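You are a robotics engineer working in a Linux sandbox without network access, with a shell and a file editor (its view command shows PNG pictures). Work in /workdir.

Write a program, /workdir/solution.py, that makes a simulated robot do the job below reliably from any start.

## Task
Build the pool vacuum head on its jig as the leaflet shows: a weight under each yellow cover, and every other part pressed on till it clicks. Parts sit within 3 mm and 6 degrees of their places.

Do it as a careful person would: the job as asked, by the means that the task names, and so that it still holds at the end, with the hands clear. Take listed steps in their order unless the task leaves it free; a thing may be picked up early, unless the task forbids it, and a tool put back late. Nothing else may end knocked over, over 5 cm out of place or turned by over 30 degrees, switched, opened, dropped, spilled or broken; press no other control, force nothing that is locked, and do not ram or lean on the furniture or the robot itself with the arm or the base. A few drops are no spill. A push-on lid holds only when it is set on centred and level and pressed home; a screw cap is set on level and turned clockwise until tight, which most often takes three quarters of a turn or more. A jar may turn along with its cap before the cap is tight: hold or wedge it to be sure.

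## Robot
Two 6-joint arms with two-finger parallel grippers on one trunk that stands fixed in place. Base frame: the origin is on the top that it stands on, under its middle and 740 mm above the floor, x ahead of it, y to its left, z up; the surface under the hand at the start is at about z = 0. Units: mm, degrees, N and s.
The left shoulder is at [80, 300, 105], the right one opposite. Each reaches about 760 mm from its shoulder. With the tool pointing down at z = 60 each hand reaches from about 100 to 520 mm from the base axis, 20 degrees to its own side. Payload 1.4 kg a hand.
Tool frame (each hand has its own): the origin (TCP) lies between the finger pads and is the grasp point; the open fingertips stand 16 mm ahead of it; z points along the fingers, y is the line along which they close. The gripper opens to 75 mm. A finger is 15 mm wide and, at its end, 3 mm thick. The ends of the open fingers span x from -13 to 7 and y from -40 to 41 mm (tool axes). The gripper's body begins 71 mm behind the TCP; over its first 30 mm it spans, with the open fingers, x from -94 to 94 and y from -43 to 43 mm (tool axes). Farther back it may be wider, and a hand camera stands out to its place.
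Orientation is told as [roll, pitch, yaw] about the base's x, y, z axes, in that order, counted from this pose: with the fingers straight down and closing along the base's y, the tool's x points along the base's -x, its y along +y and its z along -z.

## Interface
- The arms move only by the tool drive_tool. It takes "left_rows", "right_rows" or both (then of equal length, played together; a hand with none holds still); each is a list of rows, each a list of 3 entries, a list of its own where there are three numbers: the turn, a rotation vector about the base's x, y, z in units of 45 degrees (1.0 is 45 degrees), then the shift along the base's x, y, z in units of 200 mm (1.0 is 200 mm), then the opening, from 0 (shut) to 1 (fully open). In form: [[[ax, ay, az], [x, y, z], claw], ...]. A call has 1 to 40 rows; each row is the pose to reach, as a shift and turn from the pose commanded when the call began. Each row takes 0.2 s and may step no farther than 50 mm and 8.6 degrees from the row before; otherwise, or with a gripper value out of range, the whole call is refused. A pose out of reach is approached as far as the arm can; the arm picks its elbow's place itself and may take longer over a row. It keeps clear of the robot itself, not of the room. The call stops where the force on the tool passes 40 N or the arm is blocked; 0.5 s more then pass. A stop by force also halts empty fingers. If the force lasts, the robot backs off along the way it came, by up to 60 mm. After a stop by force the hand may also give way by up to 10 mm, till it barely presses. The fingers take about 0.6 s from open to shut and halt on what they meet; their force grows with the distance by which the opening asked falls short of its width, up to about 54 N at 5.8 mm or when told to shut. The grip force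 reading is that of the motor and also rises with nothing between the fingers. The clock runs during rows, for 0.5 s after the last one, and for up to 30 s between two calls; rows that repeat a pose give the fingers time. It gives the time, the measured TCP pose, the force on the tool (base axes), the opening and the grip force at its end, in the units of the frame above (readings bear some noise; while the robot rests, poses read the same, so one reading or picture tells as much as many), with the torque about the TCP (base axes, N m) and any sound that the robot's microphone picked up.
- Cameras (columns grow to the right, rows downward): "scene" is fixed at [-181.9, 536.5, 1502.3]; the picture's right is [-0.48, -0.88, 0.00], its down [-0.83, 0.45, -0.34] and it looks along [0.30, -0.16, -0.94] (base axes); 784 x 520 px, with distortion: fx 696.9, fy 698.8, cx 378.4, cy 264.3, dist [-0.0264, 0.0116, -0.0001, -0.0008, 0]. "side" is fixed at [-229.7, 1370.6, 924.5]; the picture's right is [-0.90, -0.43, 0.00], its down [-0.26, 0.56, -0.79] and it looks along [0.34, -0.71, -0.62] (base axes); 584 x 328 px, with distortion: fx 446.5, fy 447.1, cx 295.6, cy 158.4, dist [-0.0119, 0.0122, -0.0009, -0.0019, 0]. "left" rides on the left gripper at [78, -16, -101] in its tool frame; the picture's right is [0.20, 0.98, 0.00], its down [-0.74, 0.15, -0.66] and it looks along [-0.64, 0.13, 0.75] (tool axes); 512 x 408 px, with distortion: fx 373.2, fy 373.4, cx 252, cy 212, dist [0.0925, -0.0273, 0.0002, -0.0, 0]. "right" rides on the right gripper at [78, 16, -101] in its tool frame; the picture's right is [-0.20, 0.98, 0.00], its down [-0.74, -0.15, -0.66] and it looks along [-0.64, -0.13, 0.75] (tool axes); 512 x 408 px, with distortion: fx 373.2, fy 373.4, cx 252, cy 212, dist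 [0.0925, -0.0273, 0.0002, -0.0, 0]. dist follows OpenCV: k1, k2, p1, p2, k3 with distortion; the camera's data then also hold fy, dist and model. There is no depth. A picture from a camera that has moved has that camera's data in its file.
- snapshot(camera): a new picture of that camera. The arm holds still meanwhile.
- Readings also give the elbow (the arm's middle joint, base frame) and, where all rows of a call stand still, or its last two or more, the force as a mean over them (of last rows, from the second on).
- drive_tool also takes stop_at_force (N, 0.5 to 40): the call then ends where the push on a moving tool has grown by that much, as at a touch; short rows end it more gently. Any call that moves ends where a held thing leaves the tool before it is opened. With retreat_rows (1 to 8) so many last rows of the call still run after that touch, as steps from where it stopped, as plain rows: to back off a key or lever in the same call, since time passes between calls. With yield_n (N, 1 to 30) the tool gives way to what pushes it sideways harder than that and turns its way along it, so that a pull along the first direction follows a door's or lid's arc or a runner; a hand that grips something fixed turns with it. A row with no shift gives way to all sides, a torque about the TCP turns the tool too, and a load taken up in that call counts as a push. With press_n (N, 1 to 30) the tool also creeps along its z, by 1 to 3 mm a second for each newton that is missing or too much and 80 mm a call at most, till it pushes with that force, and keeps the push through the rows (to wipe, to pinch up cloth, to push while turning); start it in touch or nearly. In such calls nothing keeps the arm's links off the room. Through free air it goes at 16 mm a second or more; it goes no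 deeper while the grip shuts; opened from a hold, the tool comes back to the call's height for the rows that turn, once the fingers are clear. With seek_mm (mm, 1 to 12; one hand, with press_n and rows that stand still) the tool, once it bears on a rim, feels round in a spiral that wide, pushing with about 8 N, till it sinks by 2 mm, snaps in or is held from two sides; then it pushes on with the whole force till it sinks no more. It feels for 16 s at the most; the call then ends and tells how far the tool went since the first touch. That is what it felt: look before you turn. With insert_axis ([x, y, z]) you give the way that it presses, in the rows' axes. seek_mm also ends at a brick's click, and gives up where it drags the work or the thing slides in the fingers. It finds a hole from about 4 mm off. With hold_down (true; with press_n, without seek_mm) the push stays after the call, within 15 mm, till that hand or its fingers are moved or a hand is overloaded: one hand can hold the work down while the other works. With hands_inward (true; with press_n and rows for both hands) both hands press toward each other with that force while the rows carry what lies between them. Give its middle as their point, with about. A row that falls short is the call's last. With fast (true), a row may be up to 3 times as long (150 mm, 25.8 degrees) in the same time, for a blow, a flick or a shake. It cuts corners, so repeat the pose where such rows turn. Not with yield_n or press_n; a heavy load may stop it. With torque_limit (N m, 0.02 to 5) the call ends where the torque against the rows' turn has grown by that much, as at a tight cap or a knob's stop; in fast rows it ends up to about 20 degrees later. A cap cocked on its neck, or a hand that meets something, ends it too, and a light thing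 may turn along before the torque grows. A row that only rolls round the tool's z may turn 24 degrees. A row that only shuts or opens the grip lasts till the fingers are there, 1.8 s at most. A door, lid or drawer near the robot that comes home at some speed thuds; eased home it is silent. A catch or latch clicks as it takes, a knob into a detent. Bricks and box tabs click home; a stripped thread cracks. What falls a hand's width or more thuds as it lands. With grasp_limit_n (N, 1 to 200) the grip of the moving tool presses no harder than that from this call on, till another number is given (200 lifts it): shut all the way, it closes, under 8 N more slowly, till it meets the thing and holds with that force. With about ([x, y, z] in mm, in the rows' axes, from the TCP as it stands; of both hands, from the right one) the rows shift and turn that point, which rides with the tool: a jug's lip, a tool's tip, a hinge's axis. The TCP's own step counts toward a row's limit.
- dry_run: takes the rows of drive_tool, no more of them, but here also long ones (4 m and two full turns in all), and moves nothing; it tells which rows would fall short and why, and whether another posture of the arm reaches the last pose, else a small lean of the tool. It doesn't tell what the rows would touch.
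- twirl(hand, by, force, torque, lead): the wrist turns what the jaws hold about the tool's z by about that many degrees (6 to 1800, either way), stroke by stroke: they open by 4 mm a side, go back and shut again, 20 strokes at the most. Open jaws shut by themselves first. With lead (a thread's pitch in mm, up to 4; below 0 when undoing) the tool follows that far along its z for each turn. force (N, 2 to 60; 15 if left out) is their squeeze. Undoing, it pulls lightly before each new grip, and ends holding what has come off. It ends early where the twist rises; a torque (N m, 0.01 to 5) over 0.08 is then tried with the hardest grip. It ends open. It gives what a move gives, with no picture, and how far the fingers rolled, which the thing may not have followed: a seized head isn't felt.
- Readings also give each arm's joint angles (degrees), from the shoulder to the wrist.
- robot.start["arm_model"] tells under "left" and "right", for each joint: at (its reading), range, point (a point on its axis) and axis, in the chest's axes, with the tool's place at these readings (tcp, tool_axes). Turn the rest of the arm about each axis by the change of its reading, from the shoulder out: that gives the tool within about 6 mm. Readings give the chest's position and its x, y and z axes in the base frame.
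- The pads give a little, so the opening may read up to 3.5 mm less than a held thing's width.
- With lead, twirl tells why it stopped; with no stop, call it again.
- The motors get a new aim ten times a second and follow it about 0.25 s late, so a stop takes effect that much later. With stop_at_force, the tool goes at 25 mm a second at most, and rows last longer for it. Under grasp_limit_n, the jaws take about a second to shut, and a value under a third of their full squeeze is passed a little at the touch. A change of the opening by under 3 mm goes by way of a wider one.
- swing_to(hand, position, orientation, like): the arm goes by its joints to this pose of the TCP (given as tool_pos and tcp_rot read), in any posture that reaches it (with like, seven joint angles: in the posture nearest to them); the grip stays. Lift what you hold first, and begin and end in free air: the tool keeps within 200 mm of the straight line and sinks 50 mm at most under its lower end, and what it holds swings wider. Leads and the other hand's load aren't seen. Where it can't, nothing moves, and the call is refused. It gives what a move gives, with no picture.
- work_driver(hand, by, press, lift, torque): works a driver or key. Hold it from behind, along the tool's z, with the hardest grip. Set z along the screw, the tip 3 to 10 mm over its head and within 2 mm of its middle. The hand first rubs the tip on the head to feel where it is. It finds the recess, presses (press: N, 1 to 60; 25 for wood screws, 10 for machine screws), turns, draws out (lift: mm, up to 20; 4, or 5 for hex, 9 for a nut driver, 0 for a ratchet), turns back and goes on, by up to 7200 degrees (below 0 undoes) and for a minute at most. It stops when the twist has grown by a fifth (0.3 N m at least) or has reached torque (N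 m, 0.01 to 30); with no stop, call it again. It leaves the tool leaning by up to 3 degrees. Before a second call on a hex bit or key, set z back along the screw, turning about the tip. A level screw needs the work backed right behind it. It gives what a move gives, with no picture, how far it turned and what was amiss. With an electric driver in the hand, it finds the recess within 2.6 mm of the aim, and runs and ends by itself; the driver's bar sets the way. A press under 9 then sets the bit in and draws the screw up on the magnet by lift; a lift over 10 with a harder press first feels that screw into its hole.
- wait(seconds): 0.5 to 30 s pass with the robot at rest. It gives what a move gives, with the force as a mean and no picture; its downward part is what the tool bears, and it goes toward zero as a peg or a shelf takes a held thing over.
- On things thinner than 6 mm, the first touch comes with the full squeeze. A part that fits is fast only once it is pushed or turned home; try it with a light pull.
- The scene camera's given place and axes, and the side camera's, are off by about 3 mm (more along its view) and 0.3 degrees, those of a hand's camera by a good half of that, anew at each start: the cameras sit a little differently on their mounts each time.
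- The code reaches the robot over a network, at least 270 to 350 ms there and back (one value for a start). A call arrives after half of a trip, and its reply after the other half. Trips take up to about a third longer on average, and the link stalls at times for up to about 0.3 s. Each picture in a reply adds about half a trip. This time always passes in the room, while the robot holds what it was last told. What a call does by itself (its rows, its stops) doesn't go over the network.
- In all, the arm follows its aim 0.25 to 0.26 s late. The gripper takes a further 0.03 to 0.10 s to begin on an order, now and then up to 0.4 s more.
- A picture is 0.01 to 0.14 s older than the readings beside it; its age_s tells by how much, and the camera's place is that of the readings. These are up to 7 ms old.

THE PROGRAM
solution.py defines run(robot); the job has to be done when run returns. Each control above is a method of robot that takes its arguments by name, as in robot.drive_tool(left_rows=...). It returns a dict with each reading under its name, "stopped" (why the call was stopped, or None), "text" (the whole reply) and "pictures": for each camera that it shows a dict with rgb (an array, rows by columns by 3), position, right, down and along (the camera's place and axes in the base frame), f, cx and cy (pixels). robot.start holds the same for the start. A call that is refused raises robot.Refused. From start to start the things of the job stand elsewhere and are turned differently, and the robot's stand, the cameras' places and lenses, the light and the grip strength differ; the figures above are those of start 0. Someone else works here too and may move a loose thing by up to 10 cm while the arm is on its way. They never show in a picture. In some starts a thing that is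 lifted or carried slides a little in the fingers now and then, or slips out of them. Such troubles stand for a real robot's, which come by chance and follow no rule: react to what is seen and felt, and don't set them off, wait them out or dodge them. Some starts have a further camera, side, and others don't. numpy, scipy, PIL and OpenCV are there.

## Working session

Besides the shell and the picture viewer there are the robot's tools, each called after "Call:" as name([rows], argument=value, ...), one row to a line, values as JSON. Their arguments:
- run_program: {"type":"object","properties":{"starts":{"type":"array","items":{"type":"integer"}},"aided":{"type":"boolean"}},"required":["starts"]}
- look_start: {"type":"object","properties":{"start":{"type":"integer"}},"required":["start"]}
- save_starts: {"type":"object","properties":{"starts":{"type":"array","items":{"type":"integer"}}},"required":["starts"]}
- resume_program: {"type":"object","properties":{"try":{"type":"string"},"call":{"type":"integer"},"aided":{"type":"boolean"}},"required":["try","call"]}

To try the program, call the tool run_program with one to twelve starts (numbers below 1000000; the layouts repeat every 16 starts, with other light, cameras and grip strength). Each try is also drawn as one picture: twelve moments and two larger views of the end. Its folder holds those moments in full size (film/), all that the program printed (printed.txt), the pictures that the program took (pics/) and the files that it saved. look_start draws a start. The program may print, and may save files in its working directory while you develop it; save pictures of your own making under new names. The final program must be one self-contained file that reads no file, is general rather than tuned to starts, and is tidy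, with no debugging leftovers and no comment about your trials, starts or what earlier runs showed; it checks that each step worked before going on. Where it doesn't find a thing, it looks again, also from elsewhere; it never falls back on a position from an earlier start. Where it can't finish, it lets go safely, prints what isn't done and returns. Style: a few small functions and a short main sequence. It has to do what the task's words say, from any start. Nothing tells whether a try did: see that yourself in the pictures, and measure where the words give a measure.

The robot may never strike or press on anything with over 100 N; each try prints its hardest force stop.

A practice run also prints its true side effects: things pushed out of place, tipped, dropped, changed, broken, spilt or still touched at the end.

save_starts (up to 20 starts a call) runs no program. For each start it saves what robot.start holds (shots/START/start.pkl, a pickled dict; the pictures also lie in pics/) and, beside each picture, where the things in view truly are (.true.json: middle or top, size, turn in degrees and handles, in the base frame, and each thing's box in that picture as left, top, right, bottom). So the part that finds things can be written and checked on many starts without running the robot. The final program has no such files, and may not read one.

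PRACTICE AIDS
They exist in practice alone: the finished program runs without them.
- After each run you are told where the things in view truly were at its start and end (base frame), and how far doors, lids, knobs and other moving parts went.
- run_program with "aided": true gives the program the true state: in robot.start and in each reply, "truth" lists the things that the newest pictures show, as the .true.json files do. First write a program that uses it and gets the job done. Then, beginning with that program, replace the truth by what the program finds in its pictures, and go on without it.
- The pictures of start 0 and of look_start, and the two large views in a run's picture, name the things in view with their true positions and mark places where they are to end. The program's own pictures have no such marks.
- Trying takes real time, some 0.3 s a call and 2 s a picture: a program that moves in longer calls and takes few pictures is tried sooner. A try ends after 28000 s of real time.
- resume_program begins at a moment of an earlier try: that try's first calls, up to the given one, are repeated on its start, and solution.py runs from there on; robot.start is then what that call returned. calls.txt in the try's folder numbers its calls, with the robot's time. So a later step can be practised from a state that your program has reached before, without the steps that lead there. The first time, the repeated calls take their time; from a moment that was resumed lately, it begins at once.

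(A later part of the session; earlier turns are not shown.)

```bash
cd /workdir; cat src/p7.py
```

```text
# ---------------------------------------------------------------- looking

# x, y, z from the plate's middle, yaw, pitch, roll
PLATE_VIEWS = ((0, -20, 110, 0, 3, 0), (-20, 100, 100, 75, 10, 0), (0, -60, 90, 60, 10, -5), (20, -60, 120, -10, -12, 10),
               (5, -110, 100, -70, 20, 5), (-10, 20, 100, -75, 22, -4), (0, 130, 100, -50, 15, 0), (10, 60, 80, 20, 10, -12))


def belief_along(frame, X, *spreads):
    """A belief about X whose spreads are given along the axes of another frame."""
    axes = np.kron(np.eye(2), frame[:3, :3].T @ X[:3, :3])
    return axes.T @ belief(*spreads) @ axes


def find_bench(arm):
    """Lifts the arm out of the scene camera's way, and finds the plate and what lies around it."""
    arm.follow([np.r_[arm.joints[0], TUCKED]])
    for lookout in LOOKOUTS * 2:
        arm.follow([lookout])
        camera = arm.look_from('scene')
        plate = find_plate(camera, shift(300, 350, PLATE_TOP), 210)
        plate, score = fit(camera, PLATE, plate, belief(10, 10, .1, .1, .1, 3), [(JIG, plate)], (5, 3, 2))
        if score > .3:
            bench = Bench(camera, plate)
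            bench.take_stock(camera)
            return bench
    raise Setback('the base plate was not found')


def calibrate(arm, bench):
    """Learns from views of the plate where the hand truly is."""
    sights = []
    for x, y, z, yaw, pitch, roll in PLATE_VIEWS:
        q = arm.calibration.joints(shift(*bench.plate[:3, 3] + [x, y, z]) @ turn(z=yaw) @ turn(y=pitch) @ turn(x=roll) @ DOWN)
        if leeway(q) < 2 or arm.clearance(q, 75, bench.relief(), 22) < 15:
            continue
        travel(arm, bench, q)
        camera = arm.look()
        for _, finger, _ in fingers(75).solids:
            camera.blind_to(apply(arm.tool, finger.points))
        seen = find_plate(camera, bench.plate, 45)
        seen, score = fit(camera, PLATE, seen, belief(20, 20, 8, 3, 3, 5), [(JIG, seen), *bench.things()], (20, 12, 8, 5, 3, 2))
        if score > .45:
            sights.append((arm.joints, bench.plate @ inv(seen) @ camera.pose))
            arm.calibration = Calibration.solve(sights)
    if len(sights) < 3:
        raise Setback('too few clear views of the plate')


def measure(arm, bench, part, reach=0):
    """Corrects a loose part's pose by the hand camera, searching as far as the reach."""
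    camera, kind = arm.look(), part.kind
    guesses = [part.pose]
    if reach:
        guesses += [X for _, X in search(camera, kind, part.pose[:3, 3], reach, bench.ground)[:3]]
        guesses = [X @ turn(z=roll) for X in guesses for roll in ((0, -35, 35) if kind is HANDLE else (0,))]
    X, score = max((fit(camera, kind.shape, X, belief_along(ORIGIN, X, 10, 10, 4, 5, 5, 10), bench.around(X, part),
                        (12, 8, 5, 3, 2) if reach else (8, 5, 3, 2)) for X in guesses), key=lambda found: found[1])
    if score < .33:
        bench.loose.remove(part)
        bench.ghosts.append(part)
        raise Setback(f'the {kind.name} is not where it was seen')
    part.pose, part.measured = X, True


def sweep(arm, bench, kind):
    """Goes over the bench with the hand camera till it finds a part of this kind."""
    for azimuth, radius in product((60, 35, 10, -15, -40, -65, 85), (260, 400, 560)):
        with suppress(Setback):
            travel(arm, bench, viewpoint(arm, bench, apply(BASE @ turn(z=azimuth), [radius, 0, -90]), 320))
            bench.take_stock(arm.look())
        if bench.parts(kind):
            return


def survey(arm, bench):
    """Brings the bench up to date, looking from elsewhere as long as parts are missing."""
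    for lookout in LOOKOUTS:
        travel(arm, bench, lookout)
        camera = arm.look_from('scene')
        bench.forget_moved(camera)
        bench.take_stock(camera)
        if not any(map(bench.missing, KINDS)):
            break
    kind, _ = bench.vacant()[0]
    if not bench.parts(kind):
        bench.ghosts.clear()
        sweep(arm, bench, kind)
    for handle in bench.parts(HANDLE):
        if not handle.measured:
            travel(arm, bench, viewpoint(arm, bench, handle.pose[:3, 3], 270))
            measure(arm, bench, handle, 45)


def sight_seat(arm, bench):
    """Finds the held part and the plate in one picture; corrects the one's pose and gives the other's."""
    camera, held, tool = arm.look(), arm.held, arm.tool
    shape, scenery = held.kind.shape, bench.around(tool)

    def fit_held(slide):
        X = tool @ slide @ held.pose
        return fit(camera, shape, X, belief_along(tool, X, 5, 1.2, 5, 2.5, 8, 2.5), scenery, (12, 8, 5, 3, 2))

    X, score = fit_held(ORIGIN)
    if score < .5:
        slides = [shift(x, 0, z + 11) @ turn(y=swing) @ shift(z=-11) for x, z, swing in product((0, -9, 9), (0, -7, 7), (0, -16, 16))]
        X, score = max(map(fit_held, slides), key=lambda found: found[1])
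    plate, plate_score = fit(camera, PLATE, bench.plate, belief(4, 4, 3, 1, 1, 1.5), [(shape, X), *scenery[1:]], (12, 8, 5, 3, 2))
    if min(score, plate_score) < .3:
        raise Setback(f'the {held.kind.name} or its seat is not seen well')
    held.pose = inv(tool) @ X
    return plate


# ---------------------------------------------------------------- handling

def hover(arm, bench, tool):
    travel(arm, bench, raised(arm.calibration.joints(tool), HOVER))


def widest_opening(arm, bench, move):
    q, relief = arm.calibration.joints(move.tool), bench.relief(move.part)
    openings = np.minimum(move.grip.width + abs(move.skew) / 2 + np.array([24, 16, 8]), 75)
    return next((opening for opening in openings if arm.clearance(q, opening, relief, 2) > 0), openings[-1])


def pick(arm, bench, move):
    """Takes a part after two looks at it, and gives the move as it turned out."""
    part, name = move.part, move.part.kind.name
    arm.opening = widest_opening(arm, bench, move)
    hover(arm, bench, move.tool)
    measure(arm, bench, part, 30)
    move = best_pick(arm, bench, part, move.onward, move.stops)
    if move.cost == np.inf:
        raise Setback(f'the {name} lies otherwise than it seemed')
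    arm.opening = widest_opening(arm, bench, move)
    hover(arm, bench, move.tool)
    grip = inv(part.pose) @ move.tool
    over = apply(part.pose, part.kind.shape.points)[:, 2].max() + 8 - apply(move.tool, [0, 0, 16])[2]
    for _ in range(2):
        arm.settle(shift(z=over) @ part.pose @ grip, 1)
        before = part.pose
        measure(arm, bench, part)
        if apart(before, part.pose) < 4:
            break
    arm.settle(shift(z=over) @ part.pose @ grip, 1)
    if norm(arm.settle(part.pose @ grip)) > 4:
        raise Setback(f'the fingers do not get down beside the {name}')
    arm.set_jaws(0)
    bench.loose.remove(part)
    if not -5 < arm.gap - move.grip.width < 4 + abs(move.skew) / 2:
        raise Setback(f'the fingers missed the {name}')
    pose = inv(arm.tool) @ part.pose
    arm.held, arm.held_width = Part(part.kind, shift(y=-pose[1, 3]) @ pose), arm.gap
    arm.move(shift(z=HOVER) @ arm.tool)
    return move


def landing(arm, bench, poses, steadiness=0):
    """The best tool pose that brings the held part to one of these poses; steadiness favours the present turn."""
    twins = arm.held.kind.twins[::3 if len(poses) > 1 and len(arm.held.kind.twins) > 4 else 1]
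    tools = (np.array(poses)[:, None] @ twins @ inv(arm.held.pose)).reshape(-1, 4, 4)
    costs = effort(arm, bench, bench.relief(), tools, min(arm.gap, 70)) + steadiness * angle(tools, arm.tool)
    if not np.isfinite(costs).any():
        raise Setback(f'the {arm.held.kind.name} cannot be placed as it is held')
    return tools[costs.argmin()]


def lower(arm, goal, height, lag):
    """Goes down from a height over the goal till a click, or till the hand stays this far behind; gives the height aimed at."""
    while not arm.clicked and height > -12:
        height -= 1.5
        if -arm.move(shift(z=height) @ goal)[2] > lag:
            break
    return height


def wiggle(arm):
    """Feels round in a small spiral, so that a part that bears on a rim slips in."""
    arm.play([shift(k / 9 * np.cos(k), k / 9 * np.sin(k)) @ arm.command for k in range(1, 23)] + [arm.command])


def let_go(arm):
    """Stops pushing, opens a little and rises; gives the part that was left."""
    arm.lead = np.zeros(3)
    arm.move(arm.tool)
    part, arm.held = Part(arm.held.kind, arm.tool @ arm.held.pose), None
    arm.set_jaws(arm.gap + 10)
    arm.move(shift(z=HOVER) @ arm.tool)
    return part


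def put_down(arm, bench, poses):
    goal = landing(arm, bench, poses)
    hover(arm, bench, goal)
    arm.settle(shift(z=7) @ goal, 1)
    arm.clicked = False
    lower(arm, goal, 7, 1.8)
    bench.loose.append(let_go(arm))


def line_up(arm, bench, seat):
    """Brings the held part just over its seat till two looks agree; gives the tool pose that seats it."""
    goal = landing(arm, bench, [sight_seat(arm, bench) @ seat], .1)
    if angle(goal, arm.tool) > 10:
        hover(arm, bench, goal)
    for _ in range(4):
        arm.settle(shift(z=arm.held.kind.entry + 5) @ goal)
        goals = sight_seat(arm, bench) @ seat @ arm.held.kind.twins @ inv(arm.held.pose)
        before, goal = goal, goals[angle(goals, goal).argmin()]
        if norm((goal - before)[:2, 3]) < 1.2 and angle(goal, before) < 1.5:
            break
    return goal


def press_home(arm, goal):
    """Lowers the held part into its seat; tells whether it clicked or, if it has no catch, sank."""
    kind = arm.held.kind
    arm.settle(shift(z=kind.entry + 2) @ goal, .5)
    arm.clicked = False
    height = lower(arm, goal, kind.entry + 2, 3 if kind.clicks else 2)
    if not arm.clicked:
        wiggle(arm)
    if not kind.clicks:
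        return (arm.tool - goal)[2, 3] < 2.6
    lower(arm, goal, height, 7)
    return arm.clicked


def check_seated(arm, bench, part, seat):
    """Looks whether a part without a catch lies in its seat; if not, it counts as loose."""
    camera, scenery = arm.look(), bench.around(part.pose)
    X, score = fit(camera, part.kind.shape, part.pose, belief(4, 4, 3, 4, 4, 4), scenery)
    plate, _ = fit(camera, PLATE, bench.plate, belief(4, 4, 3, 1, 1, 1.5), [(part.kind.shape, X), *scenery[1:]], (12, 8, 5, 3, 2))
    if score < .3 or apart(X, plate @ seat) > 2.6 or angle(X @ part.kind.twins, plate).min() > 3.5:
        bench.loose.append(Part(part.kind, X))
        raise Setback(f'the {part.kind.name} does not lie in its seat')


def insert(arm, bench, seat):
    kind = arm.held.kind
    hover(arm, bench, landing(arm, bench, [bench.plate @ seat]))
    for _ in range(3):
        goal = line_up(arm, bench, seat)
        if press_home(arm, goal):
            part = let_go(arm)
            if not kind.clicks:
                check_seated(arm, bench, part, seat)
            bench.seated.append(Part(kind, bench.plate @ seat))
            return
        arm.move(shift(z=kind.entry + 15) @ goal)
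    raise Setback(f'the {kind.name} does not go home')


def recover(arm, bench):
    """Lifts the hand, and puts down what it holds: steadily if it can, else as it hangs."""
    bench.shunned.append(arm.tool)
    with suppress(Setback):
        if not arm.held and not arm.opening:
            arm.set_jaws(arm.gap + 10)
        arm.move(shift(z=HOVER) @ arm.tool)
    with suppress(Setback):
        if arm.held:
            put_down(arm, bench, bench.resting_poses(arm.held.kind))
    with suppress(Setback):
        if arm.held:
            kind, hanging = arm.held.kind, DOWN @ shift(*-arm.held.pose[:3, 3]) @ arm.held.pose
            put_down(arm, bench, [spot @ shift(z=kind.height(hanging) + 8) @ hanging for spot in bench.free_spots(int(kind.shape.radius))])


# ---------------------------------------------------------------- the job

def advance(arm, bench):
    """One move: a part to the next seat, or to the table on its way there."""
    if arm.held:
        raise Setback(f'the {arm.held.kind.name} is still in the hand')
    survey(arm, bench)
    kind, seat = bench.vacant()[0]
    move = pick(arm, bench, next_move(arm, bench, kind, bench.plate @ seat))
    if move.stop is None:
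        insert(arm, bench, seat)
    else:
        put_down(arm, bench, [move.stop])


def assemble(arm, bench):
    """Goes on till all seats are filled, or fourteen moves in a row have filled none."""
    best = idle = 0
    while bench.vacant() and idle < 14:
        try:
            advance(arm, bench)
        except Setback as why:
            print(f'Trying again: {why}.')
            recover(arm, bench)
        best, idle = (len(bench.seated), 0) if len(bench.seated) > best else (best, idle + 1)


def run(robot):
    arm = Arm(robot)
    try:
        bench = find_bench(arm)
        calibrate(arm, bench)
    except Setback as why:
        print(f'Nothing is built: {why}.')
        return
    assemble(arm, bench)
    with suppress(Setback):
        travel(arm, bench, LOOKOUTS[0])
    left = Counter(kind.name for kind, _ in bench.vacant())
    print('Not fitted: ' + ', '.join(f'{count} x {name}' for name, count in left.items()) if left else 'The vacuum head is built.')
```

Call:
run_program(starts=[32])

```text
start 32: the program ran to its end; ended at 2334 s after 1375 calls; force stops 0; side effects: none; picture: runs/013_start32/film.png
truly, at the start (base frame, mm): steel weight middle [122.0, -33.0, 7.0], turned 170.0 degrees; steel weight middle [115.0, 117.0, 7.0], turned 19.0 degrees; steel weight middle [427.0, 374.0, 7.0], turned 18.0 degrees; steel weight middle [306.0, 102.0, 7.0], turned -47.0 degrees; vacuum wheel middle [539.0, 642.0, 18.0], turned -67.0 degrees; vacuum wheel middle [241.0, 810.0, 18.0], turned -53.0 degrees; vacuum wheel middle [103.0, 664.0, 18.0], turned -173.0 degrees; vacuum wheel middle [265.0, 674.0, 27.0], turned -44.0 degrees; vacuum wheel middle [383.0, 773.0, 14.0], turned 55.0 degrees; vacuum wheel middle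 [282.0, 795.0, 14.0], turned -85.0 degrees; vacuum wheel middle [254.0, 577.0, 18.0], turned -129.0 degrees; vacuum wheel middle [169.0, 713.0, 18.0], turned -120.0 degrees; weight cover middle [423.0, 219.0, 9.0], turned 14.0 degrees; weight cover middle [369.0, -34.0, 9.0], turned 77.0 degrees; weight cover middle [407.0, 90.0, 9.0], turned 133.0 degrees; weight cover middle [510.0, -51.0, 9.0], turned -112.0 degrees
truly, at the end (base frame, mm): steel weight middle [265.0, 276.0, 32.0], turned 90.0 degrees; steel weight middle [264.0, 215.0, 32.0], turned 90.0 degrees; steel weight middle [265.0, 487.0, 32.0], turned 90.0 degrees; steel weight middle [265.0, 425.0, 32.0], turned -90.0 degrees; vacuum wheel middle [207.0, 495.0, 34.0], turned -90.0 degrees; vacuum wheel middle [207.0, 206.0, 34.0], turned -90.0 degrees; vacuum wheel middle [323.0, 205.0, 34.0], turned 90.0 degrees; vacuum wheel middle [323.0, 400.0, 34.0], turned -90.0 degrees; vacuum wheel middle [207.0, 400.0, 34.0], turned -90.0 degrees; vacuum wheel middle [207.0, 300.0, 34.0], turned 90.0 degrees; vacuum wheel middle [323.0, 300.0, 34.0], turned 90.0 degrees; vacuum wheel middle [323.0, 495.0, 34.0], turned 90.0 degrees; weight cover middle [265.0, 214.0, 34.0], turned 90.0 degrees; weight cover middle [265.0, 424.0, 34.0], turned 90.0 degrees; weight cover middle [265.0, 276.0, 34.0], turned 89.0 degrees; weight cover middle [265.0, 486.0, 34.0], turned -90.0 degrees
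159s Trying again: the weight cannot be placed as it is held.
206s Trying again: the weight cannot be placed as it is held.
246s Trying again: the weight slipped out.
393s Trying again: the weight cannot be placed as it is held.
446s Trying again: the weight cannot be placed as it is held.
525s Trying again: the weight cannot be placed as it is held.
581s Trying again: the weight cannot be placed as it is held.
1113s Trying again: the wheel cannot be placed as it is held.
1221s Trying again: the wheel cannot be placed as it is held.
1272s Trying again: the wheel cannot be placed as it is held.
1324s Trying again: the wheel cannot be placed as it is held.
1376s Trying again: the wheel cannot be placed as it is held.
1430s Trying again: the wheel cannot be placed as it is held.
1466s Trying again: the wheel is not where it was seen.
1542s Trying again: the wheel is not where it was seen.
1563s Trying again: the wheel is not where it was seen.
1583s Trying again: the wheel is not where it was seen.
1603s Trying again: the wheel is not where it was seen.
2101s Trying again: the handle or its seat is not seen well.
2234s Trying again: the handle does not go home.
2334s The vacuum head is built.
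```

View /workdir/runs/013_start32/film.png

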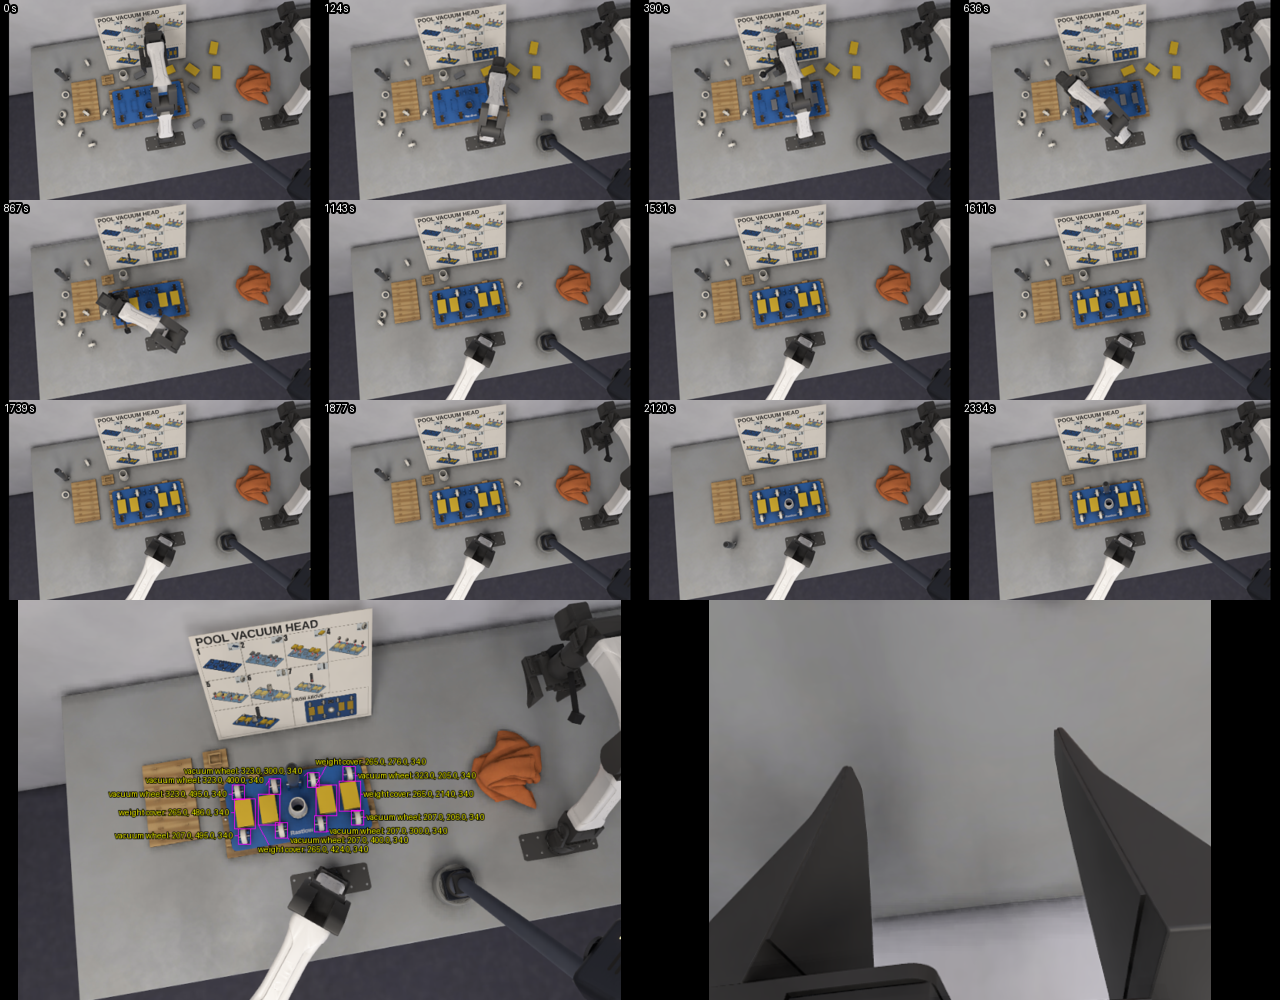

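```bash
cd /workdir; ls runs/013_start32 | head -20; wc runs/013_start32/out.txt; head -c 14000 runs/013_start32/out.txt
```

```text
calls.txt
f023_m_han.jpg
f026_m_wei.jpg
f029_m_wei.jpg
f036_seat.jpg
f041_seat.jpg
f053_check.jpg
f058_m_wei.jpg
f062_m_wei.jpg
f068_seat.jpg
f085_m_wei.jpg
f089_m_wei.jpg
f1001_seat.jpg
f1023_m_whe.jpg
f1027_m_whe.jpg
f1053_m_whe.jpg
f1058_m_whe.jpg
f1090_m_whe.jpg
f1094_m_whe.jpg
f1101_seat.jpg
  360  5739 27729 runs/013_start32/out.txt
  cal fit 0.72 [ 8.6 -0.1 -9.  -1.3  1.3 -0.4]
  cal fit 0.77 [ 1.8 -0.7  0.   0.4 -0.1  0.9]
  cal fit 0.68 [-0.8  0.8 -0.3 -0.   0.1 -0.9]
  cal fit 0.74 [-2.5 -0.4 -0.2 -0.2 -0.   0.8]
  cal fit 0.74 [-1.1 -0.6 -0.3 -0.1  0.1  0.9]
  cal fit 0.77 [-0.8  0.1  0.1 -0.   0.2 -1. ]
  cal fit 0.73 [ 0.6  0.2 -0.1  0.1  0.1  1. ]
  cal fit 0.73 [ 0.2 -0.   0.1 -0.1  0.3  1.3]
cal [-7.67 -6.35  0.84 -0.05 -0.45 -0.56] [ 0.   -0.11 -0.41 -2.21  1.41 -1.9 ]
  #23 m_han 0.70/12 [-1.  -1.4  1.8] [ 0.3  0.1 -5. ]
76s cpu 40 call 23 survey [0, 0, 0, 0, 0] seated 0
 plan weight at [118. 113.   7.] like 0.81 cost 1 w 28 skew 0 q [ 71.  -2. 131.  51.  90.   8.] stop None
  #26 m_wei 0.79/4 [ 0.  -2.4 -0.3] [ -1.   -1.2 171.7]
  #29 m_wei 0.72/1 [-0.2 -0.4 -0.3] [-0.6  0.9 -0.2]
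 picked weight at [117. 111.   6.] like 0.81 cost 1 w 28 skew 0 q [ 73.  -1. 130.  51.  91.   2.] stop None gap 27.6
  #36 seat 0.68/1 [ 0.3  0.4 -0.4] [-0.5 -1.2 -0.7] 0.76/1 [ 0.3 -0.7 -0.5] [-0.2 -0.1 -0.1]
  #41 seat 0.71/1 [-1.1 -0.4  1.6] [0.1 0.9 0.2] 0.72/1 [-0.4 -0.6 -0.2] [-0.1 -0.1  0. ]
 pressed True [-0.3 -0.   2.2] lags 1.4 0.3 -0.2 -0.4 1.1 1.5 2.0 W
  #53 check 0.89/1 [-0.5 -0.2 -1.9] [0.  1.5 0.1] 0.73/1 [ 0.2 -1.2 -0.6] [-0.2 -0.1 -0.2]
135s cpu 44 call 55 survey [0, 0, 0, 0, 0] seated 1
 plan weight at [124. -40.   7.] like 0.80 cost 1 w 28 skew 0 q [ 82.  29.  93.  59.  90. -19.] stop None
  #58 m_wei 0.82/4 [-0.3 -0.3 -0.2] [-0.1  0.2  1.1]
  #62 m_wei 0.80/1 [ 0.4  0.2 -0.4] [-1.2  0.7 -0.2]
 picked weight at [124. -40.   6.] like 0.80 cost 1 w 28 skew 0 q [ 82.  29.  93.  59.  90. -19.] stop None gap 27.4
  #68 seat 0.75/1 [-0.4  0.1  0.9] [ 0.5  1.1 -0.1] 0.72/1 [ 0.2 -0.4 -0.4] [-0.2 -0.1 -0.2]
!! Trying again: the weight cannot be placed as it is held.
 put down lags -0.1 -1.2 -0.8 -0.5 0.5 -0.4 0.9 2.1 0.6 -1.3
183s cpu 48 call 83 survey [0, 0, 0, 0, 0] seated 1
 plan weight at [169. 616.   7.] like 0.71 cost 1 w 28 skew 0 q [-66.  24.  99.  57.  90. -42.] stop None
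  #85 m_wei 0.86/4 [-0.7  1.9  0.6] [   0.9   -0.2 -174.2]
  #89 m_wei 0.83/1 [ 0.8 -0.4  1.3] [ 0.6 -1.4 -0.3]
 picked weight at [169. 617.   9.] like 0.71 cost 1 w 28 skew 0 q [-67.  25.  98.  57.  89. -37.] stop None gap 27.6
!! Trying again: the weight cannot be placed as it is held.
 put down lags -0.4 -1.1 -0.8 0.4 1.7 2.7 0.5 -1.8
225s cpu 53 call 111 survey [0, 0, 0, 0, 0] seated 1
 plan weight at [ 52. 573.   7.] like 0.73 cost 1 w 28 skew 0 q [-84.  10. 118.  52.  90. -56.] stop None
  #113 m_wei 0.91/4 [-1.2  3.2  1. ] [  -0.3    0.2 -177.4]
  #116 m_wei 0.81/1 [ 0.5 -0.4  1.3] [ 0.4 -1.8 -0.6]
 picked weight at [ 51. 576.   9.] like 0.73 cost 1 w 28 skew 0 q [-84.  11. 117.  52.  90. -54.] stop None gap 27.4
  call 122 {'stopped': 'stopped in row 9 (left hand): the held thing left the tool; the commanded pose is now the measured one', 'stopped in row 9 (left hand)': 'the held thing left the tool; the commanded pose is now the measured one'} F [-0.2, -1.3, 0.3] at [271.6, 381.4, 117.9]
!! Trying again: the weight slipped out.
254s cpu 56 call 126 survey [0, 0, 0, 0, 0] seated 1
 plan weight at [167. 594.   7.] like 0.69 cost 1 w 28 skew 0 q [-66.  21. 104.  55.  90. -29.] stop None
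  #128 m_wei 0.91/4 [-2.   3.2  0.3] [  -0.8   -0.2 -177. ]
  #132 m_wei 0.81/1 [ 1.4 -0.7  1.1] [ 0.9 -1.9 -0.5]
 picked weight at [166. 597.   8.] like 0.69 cost 1 w 28 skew 0 q [-67.  22. 102.  56.  90. -27.] stop None gap 27.4
  #140 seat 0.74/1 [-0.9  0.1 -0.8] [0.7 1.5 0.7] 0.71/1 [ 0.1  0.4 -0.2] [-0.2 -0.1 -0. ]
  #145 seat 0.70/1 [-0.2  0.   0.2] [ 0.3  0.  -0. ] 0.66/1 [ 0.7 -1.  -0.3] [-0.2 -0.3 -0.3]
  #147 seat 0.65/1 [-0.1 -0.1  0.1] [-0.1  0.1 -0.2] 0.66/1 [ 0.5 -0.6 -0.3] [-0.2 -0.3 -0.2]
 pressed True [ 0.6 -0.5 -0.9] lags 0.9 0.6 0.6 0.3 0.5 -0.2 -0.2 0.1 1.3 2.4 W
  #162 check 0.93/1 [-0.9 -0.6  1.8] [-0.5  2.   0.1] 0.66/1 [ 0.9 -0.1 -0.1] [-0.1 -0.2 -0.2]
313s cpu 61 call 164 survey [0, 0, 0, 0, 0] seated 2
 plan weight at [309.  97.   7.] like 0.87 cost 2 w 28 skew 0 q [ 31.  16. 110.  54.  90.  80.] stop None
  #166 m_wei 0.74/4 [-0.7  1.5 -1.7] [ 1.1  0.  -5.5]
  #170 m_wei 0.75/1 [-0.4 -0.6  0.6] [-0.8  0.5  0.1]
 picked weight at [308.  98.   6.] like 0.87 cost 2 w 28 skew 0 q [ 32.  17. 109.  54.  91.  75.] stop None gap 27.7
  #176 seat 0.70/1 [ 0.2  0.2 -0.3] [-0.5 -0.2 -0.3] 0.69/1 [ 0.4 -0.2  0.3] [ 0.  -0.1 -0.1]
  #181 seat 0.73/1 [-0.7 -0.3  1. ] [-0.1  0.6  0.2] 0.69/1 [ 0.3 -0.1  0.4] [ 0.1 -0.1 -0. ]
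 pressed True [0.5 0.1 1.3] lags -0.3 -0.2 0.4 0.9 0.4 0.6 0.3 0.2 1.4 2.8 W
  #196 check 0.83/1 [-0.5 -0.1 -1. ] [-0.6  1.8  0.1] 0.68/1 [ 0.4 -0.1  0.2] [ 0.1 -0.1 -0.1]
368s cpu 64 call 198 survey [0, 0, 0, 0, 0] seated 3
 plan weight at [430. 369.   7.] like 0.82 cost 2 w 28 skew 0 q [ -4.  28.  94.  58.  90. -78.] stop None
  #201 m_wei 0.75/4 [-0.7  0.4 -2. ] [   0.2    1.1 -177.6]
  #205 m_wei 0.74/1 [ 0.2 -0.6  0.4] [-0.2  0.2 -0.1]
 picked weight at [430. 368.   5.] like 0.82 cost 2 w 28 skew 0 q [ -4.  28.  94.  58.  91. -75.] stop None gap 27.5
  #212 seat 0.83/1 [-1.5 -0.1  0.7] [-0.   2.2  0.1] 0.71/1 [-0.   0.4  0.2] [-0.1 -0.2 -0.3]
!! Trying again: the weight cannot be placed as it is held.
 put down lags -0.3 -0.6 0.2 1.5 2.9 0.4 -0.3
418s cpu 70 call 225 survey [0, 0, 0, 0, 0] seated 3
 plan weight at [260.  13.   7.] like 0.80 cost 2 w 28 skew 0 q [ 60.  28.  94.  58.  90. -39.] stop None
  #228 m_wei 0.78/4 [ 0.2 -0.  -1.3] [-0.   0.4  8. ]
  #233 m_wei 0.72/1 [ 0.8 -0.2 -0.1] [-0.1  0.5  0.1]
 picked weight at [261.  13.   6.] like 0.80 cost 2 w 28 skew 0 q [ 59.  29.  93.  59.  90. -32.] stop None gap 27.4
!! Trying again: the weight cannot be placed as it is held.
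 put down lags -2.1 -1.5 0.2 0.7 1.8 -0.6 -2.0
467s cpu 74 call 252 survey [0, 0, 0, 0, 0] seated 3
 plan weight at [ 52. 573.   7.] like 0.75 cost 2 w 28 skew 0 q [-84.  10. 118.  52.  90. -55.] stop None
  #254 m_wei 0.93/4 [-0.8  3.   0.9] [0.8 0.5 1.3]
  #258 m_wei 0.82/1 [ 0.5 -0.1  1.2] [-0.2 -1.9 -0.4]
 picked weight at [ 52. 576.   9.] like 0.75 cost 2 w 28 skew 0 q [-84.  10. 118.  51.  91. -54.] stop None gap 27.3
  #264 seat 0.74/1 [-0.6  0.  -0.9] [0.5 1.7 0.2] 0.70/1 [-0.4  1.   0.2] [-0.1 -0.3 -0.1]
  #267 seat 0.51/1 [-4.3 -1.5  5.8] [0.9 3.8 1. ] 0.60/1 [ 0.1  1.2 -0.1] [ 0.1 -0.4 -0.1]
  #273 seat 0.53/1 [-3.3 -0.9  4. ] [1.  2.8 0.7] 0.63/1 [ 0.7  0.4 -0.7] [ 0.  -0.5 -0.3]
  #279 seat 0.58/1 [-1.2 -0.2  1.5] [ 0.4  4.  -0.3] 0.62/1 [ 0.4  0.8 -1. ] [-0.1 -0.4 -0.2]
  call 280 {} F [0.1, -1.5, 25.5] at [271.2, 482.8, 46.7]
  #285 seat 0.59/1 [-0.8 -0.1  1.1] [ 0.2  3.4 -0.4] 0.67/1 [ 0.2  1.2 -1.9] [-0.2 -0.2 -0.1]
  call 286 {} F [-1.5, -1.8, 29.5] at [269.8, 482.0, 42.5]
  call 287 {} F [-1.6, -2.4, 27.3] at [270.1, 482.4, 42.9]
  call 288 {} F [-2.8, -4.6, 28.7] at [270.1, 482.6, 42.7]
  call 289 {} F [-3.2, -4.7, 29.8] at [270.2, 482.6, 42.7]
  call 290 {} F [-4.3, -3.7, 28.9] at [270.2, 482.7, 42.7]
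  call 291 {} F [-4.9, -4.8, 29.4] at [269.9, 482.4, 42.2]
  call 292 {} F [-5.2, -3.5, 29.5] at [271.3, 482.0, 42.3]
 pressed False [-6.8 -1.5  9.1] lags 3.7 4.1 3.9 3.9 3.9 4.9 W
  #294 seat 0.59/1 [ 2.1  0.6 -1.2] [ 0.1  2.  -0.7] 0.67/1 [ 0.9  0.1 -0.2] [ 0.1 -0.4 -0.4]
!! Trying again: the weight cannot be placed as it is held.
 put down lags
 put down lags 0.7 1.3 1.8 1.6 0.6 0.7 0.9 2.0 0.4 -1.9
551s cpu 83 call 309 survey [0, 0, 0, 0, 0] seated 3
 plan weight at [314.  73.   7.] like 0.90 cost 3 w 28 skew 0 q [37. 26. 97. 57. 90. 39.] stop None
  #311 m_wei 0.75/4 [ 0.8  1.2 -2.1] [ 0.9 -0.6 -2.5]
  #315 m_wei 0.67/1 [-0.5 -1.6  0.5] [-0.9  0.4 -0.2]
 picked weight at [314.  73.   5.] like 0.90 cost 3 w 28 skew 0 q [38. 26. 97. 57. 91. 37.] stop None gap 27.4
  #325 seat 0.76/1 [0.1 0.1 0.2] [-0.2  0.4 -0.1] 0.71/1 [0.  0.6 0. ] [-0.2 -0.3 -0.3]
!! Trying again: the weight cannot be placed as it is held.
 put down lags -1.0 -0.8 0.4 -0.3 0.2 0.7 1.7 2.8 0.3 0.4
603s cpu 90 call 340 survey [0, 0, 0, 0, 0] seated 3
 plan weight at [ 51. 574.   7.] like 0.73 cost 3 w 28 skew 0 q [-84.  10. 118.  52.  90. -57.] stop None
  #342 m_wei 0.92/4 [0.2 2.1 0.8] [  -0.7    0.6 -177.8]
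  #345 m_wei 0.82/1 [ 0.1 -0.4  1.7] [ 0.2 -1.9 -0.5]
 picked weight at [ 51. 576.   9.] like 0.73 cost 3 w 28 skew 0 q [-84.  10. 117.  52.  91. -54.] stop None gap 27.5
  #353 seat 0.71/1 [-0.1  0.  -1.3] [0.4 1.6 0.2] 0.72/1 [-0.6  1.   0.7] [-0.3  0.1 -0.1]
  #356 seat 0.67/1 [-0.2 -0.   0.3] [ 0.1 -0.  -0. ] 0.59/1 [-0.1  1.2 -0.1] [ 0.  -0.4 -0.2]
 pressed True [-0.1 -0.4 -0.3] lags 0.2 0.1 0.1 -0.4 -0.4 -0.4 0.1 0.5 0.5 1.8 3.0 W
  #372 check 0.86/1 [ 0.   0.2 -0.1] [0.1 1.1 0.3] 0.66/1 [-0.1  1.2  0.3] [ 0.  -0.2 -0.1]
659s cpu 94 call 374 survey [0, 0, 0, 0, 0] seated 4
 plan cover at [427. 214.   9.] like 0.91 cost 2 w 42 skew 0 q [ 19.  31.  89.  60.  90. -60.] stop None
  #377 m_cov 1.00/4 [-0.5  0.6 -1.7] [-0.6 -0.1  3.2]
  #380 m_cov 1.00/1 [-0.1 -1.1 -0. ] [-0.2 -0.1 -0.2]
 picked cover at [426. 213.   7.] like 0.91 cost 2 w 42 skew 0 q [ 19.  31.  90.  59.  89. -57.] stop None gap 41.6
  #389 seat 0.87/1 [-0.3 -0.   0.5] [ 0.1 -0.1 -0.2] 0.70/1 [-0.1 -0.2 -0.5] [0.  0.1 0.1]
  #391 seat 1.00/1 [ 0.1  0.1 -0.4] [0.  0.1 0.2] 0.69/1 [ 0.5 -1.3 -0.7] [-0.1 -0.3 -0.1]
 pressed True [ 0.1  1.1 -0.4] lags -0.1 -0.0 -0.3 -0.2 1.0 2.3 3.5 W
714s cpu 98 call 404 survey [0, 0, 0, 0, 0] seated 5
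 plan cover at [410.  84.   9.] like 0.92 cost 4 w 42 skew 0 q [26. 37. 79. 64. 90. 67.] stop None
  #406 m_cov 0.97/4 [-0.8  1.6 -1.5] [   0.1    0.3 -178. ]
  #410 m_cov 0.89/1 [0.7 0.8 0.3] [ 0.5 -0.1  0. ]
 picked cover at [410.  87.   8.] like 0.92 cost 4 w 42 skew 0 q [26. 37. 80. 63. 90. 69.] stop None gap 41.3
  #421 seat 0.90/1 [-1.2  0.  -0.4] [ 0.1  0.2 -0.4] 0.68/1 [ 0.2  0.4 -0.2] [-0.2 -0.1 -0.1]
  #425 seat 1.00/1 [ 0.1  0.1 -0.2] [-0.2  0.   0.1] 0.60/1 [ 0.4 -0.1 -0.2] [-0.1 -0.1 -0.2]
 pressed True [ 0.7  0.6 -0.8] lags 0.2* 0.2* -0.8* -0.5* -0.6* -0.4 0.0 -0.1 -0.5 0.9 1.2*
768s cpu 102 call 441 survey [0, 0, 0, 0, 0] seated 6
 plan cover at [370. -40.   9.] like 0.90 cost 4 w 42 skew 0 q [47. 46. 63. 62. 95. 29.] stop None
  #444 m_cov 0.99/4 [ 1.   1.2 -1.3] [   1.    -0.3 -176.1]
  #448 m_cov 0.99/1 [0.8 0.8 0.3] [ 0.2 -0.   0.1]
 picked cover at [372. -38.   8.] like 0.90 cost 4 w 42 skew 0 q [47. 45. 65. 61. 96. 33.] stop None gap 41.6
  #456 seat 0.78/1 [-0.8  0.2  0.6] [-0.1  0.2  0.2] 0.61/1 [0.7 0.4 0.4] [ 0.  -0.2 -0.1]
  #462 seat 0.83/1 [-0.1 -0.2  0.1] [-0.2  0.  -0.3] 0.68/1 [0.7 0.3 0.3] [ 0.  -0.3 -0. ]
 pressed True [ 0.7  0.3 -0.7] lags 0.5* 0.6* 0.5* -0.4 -0.0 -0.0 -0.1 -0.2*
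822s cpu 107 call 475 survey [0, 0, 0, 0, 0] seated 7
 plan cover at [513. -59.   9.] like 0.90 cost 12 w 42 skew 0 q [40. 57. 46. 48. 98. 14.] stop None
  #478 m_cov 1.00/4 [-1.6  1.8 -0.3] [-0.3 -0.1  2.1]
  #483 m_cov 0.84/1 [-0.2  0.8 -0.7] [ 0.  0. -0.]
 picked cover at [511. -56.   8.] like 0.90 cost 11 w 42 skew 0 q [40. 56. 49. 47. 99. 16.] stop None gap 41.7
  #493 seat 0.61/1 [ 2.7 -0.3  2.1] [-0.2 -3.5 -0.4] 0.56/1 [-0.7  0.8  0.8] [-0.1 -0.2 -0.3]
  #496 seat 0.82/1 [-2.1  0.3 -1.2] [0.5 3.5 0.4] 0.56/1 [0.1 0.8 0.4] [ 0.1  0.  -0.2]
  #500 seat 0.77/1 [-0.4 -0.   0.1] [-0.   0.1 -0.1] 0.65/1 [-0.1  0.9  0.6] [ 0.2  0.1 -0.2]
 pressed False [ 3.6 -0.   0.8] lags 0.5* -1.0* -0.5* -0.9* -1.1* 0.4 0.4 1.3 2.3 3.4 W 5.0 5.8 7.0 7.2
  #517 seat 0.69/1 [ 0.3  0.1 -0.1] [0.1 1.  0.2] 0.65/1 [-0.1  0.9  0.4] [ 0.1  0.  -0.4]
  #520 seat 0.72/1 [ 0.  -0.1  0.2] [-0.1 -0.2 -0.2] 0.63/1 [0.2 0.3 0.3] [ 0.1  0.  -0.4]
 pressed True [ 0.3 -0.5 -0.2] lags 0.9 0.0 -0.8 -0.8 -0.2 0.7 0.4 1.3 1.1 1.3 1.7*
912s cpu 113 call 536 survey [0, 0, 0, 0, 0] seated 8
 plan wheel at [102. 661.  19.] like 0.62 cost 2 w 14 skew 0 q [-85.  27.  89.  60.  91.  16.] stop None
  #538 m_whe 0.73/4 [2.7 1.6 0.2] [ -7.6  -0.2 175.4]
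  #541 m_whe 0.78/1 [-0.5  0.  -0.2] [-0.3 -0.7 -0.4]
 picked wheel at [105. 662.  19.] like 0.62 cost 3 w 14 skew 0 q [-86.  23.  94.  54.  87.  11.] stop None gap 14.0
  #549 seat 0.84/1 [-0.6  0.2  0.6] [ 0.2 -1.6 -0.1] 0.67/1 [ 0.2  0.6 -0.3] [0.1 0.1 0.1]
  #551 seat 0.87/1 [-0.3 -0.2  0.7] [-0.3  2.9 -0.4] 0.70/1 [-0.  -0.1  0.3] [0.2 0.5 0.1]
  #554 seat 0.82/1 [-0.3 -0.2  0.6] [-0.4 -2.3 -0.3] 0.74/1 [-0.  -0.5  0.6] [ 0.1  0.6 -0. ]
  #556 seat 0.85/1 [ 0.1  0.1 -0.3] [0.  2.6 0. ] 0.72/1 [-0.1 -0.8  0.4] [0.1 0.6 0. ]
 pressed True [-0.1  0.1  0.3] lags -0.3* -0.3 0.1 -0.1 0.0 0.0 -0.7 -0.2 0.0 -0.3*
964s cpu 119 call 571 survey [0, 0, 0, 0, 0] seated 9
 plan wheel at [254. 573.  19.] like 0.71 cost 2 w 14 skew 0 q [-47.  17. 104.  60.  90. -82.] stop None
  #574 m_whe 0.77/4 [ 3.1  0.8 -0.5] [ 4.4 -2.3 -4.2]
  #578 m_whe 0.69/1 [-1.   0.6  0.1] [ 0.2 -0.1  0.2]
 picked wheel at [256. 574.  19.] like 0.71 cost 3 w 14 skew 0 q [-62.  13. 109.  53.  90.  79.] stop None gap 13.0
  #586 seat 0.79/1 [ 0.5  0.2 -0.2] [-0.  -0.3  0.3] 0.66/1 [ 0.6  0.1 -0.6] [ 0.  0. -0.]
  #589 seat 0.79/1 [-0.  -0.2  0.7] [-0.2 -0.9 -0.6] 0.64/1 [ 0.4  1.  -0.2] [-0.  0.  0.]
 pressed True [ 0.2 -0.7 -0.8] lags -0.0* -0.9* 0.5* 0.5* -0.5* 0.3 0.2 1.2 1.3 1.2 1.4 1.7 1.2 1.0 0.8 1.8*
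1028s cpu 125 call 610 survey [0, 0, 0, 0, 0] seated 10
 plan wheel at [268. 670.  28.] like 0.66 cost 2 w 14 skew 0 q [-61.  32.  78.  58.  88. -11.] stop None
  #612 m_whe 0.84/4 [-0.2  0.8  0. ] [ 2.5  4.2 -3. ]
  #615 m_whe 0.80/1 [0.1 0.2 0.8] [ 0.8 -0.1  0. ]
 picked wheel at [268. 671.  29.] like 0.66 cost 3 w 14 skew 0 q [-58.  32.  78.  57.  92. -13.] stop None gap 12.9
  #623 seat 0.77/1 [ 0.2  0.1 -0.3] [ 0.1 -2.4 -0.1] 0.71/1 [ 0.9  0.8 -0.3] [0.3 0.1 0.2]
  #626 seat 0.86/1 [-0.2 -0.   0.4] [ 0.1 -1.8 -0.1] 0.65/1 [ 0.8  0.4 -0.5] [ 0.4  0.3 -0. ]
  #628 seat 0.84/1 [-0.2 -0.1  0.4] [-0.1 -1.5 -0.1] 0.66/1 [ 0.3  0.4 -0.7] [ 0.3  0.3 -0. ]
 pressed True [-0.3 -0.3  1.1] lags -0.6* -0.6* -0.3* -0.1* 0.1 -0.7 -0.0 -0.0 0.3 -0.2 0.6 0.3 0.7*
1079s cpu 131 call 646 survey [0, 0, 0, 0, 0] seated 11
 plan wheel at [169. 709.  19.] like 0.71 cost 4 w 14 skew 0 q [-67.  34.  79.  66.  94. -93.] stop Non
```

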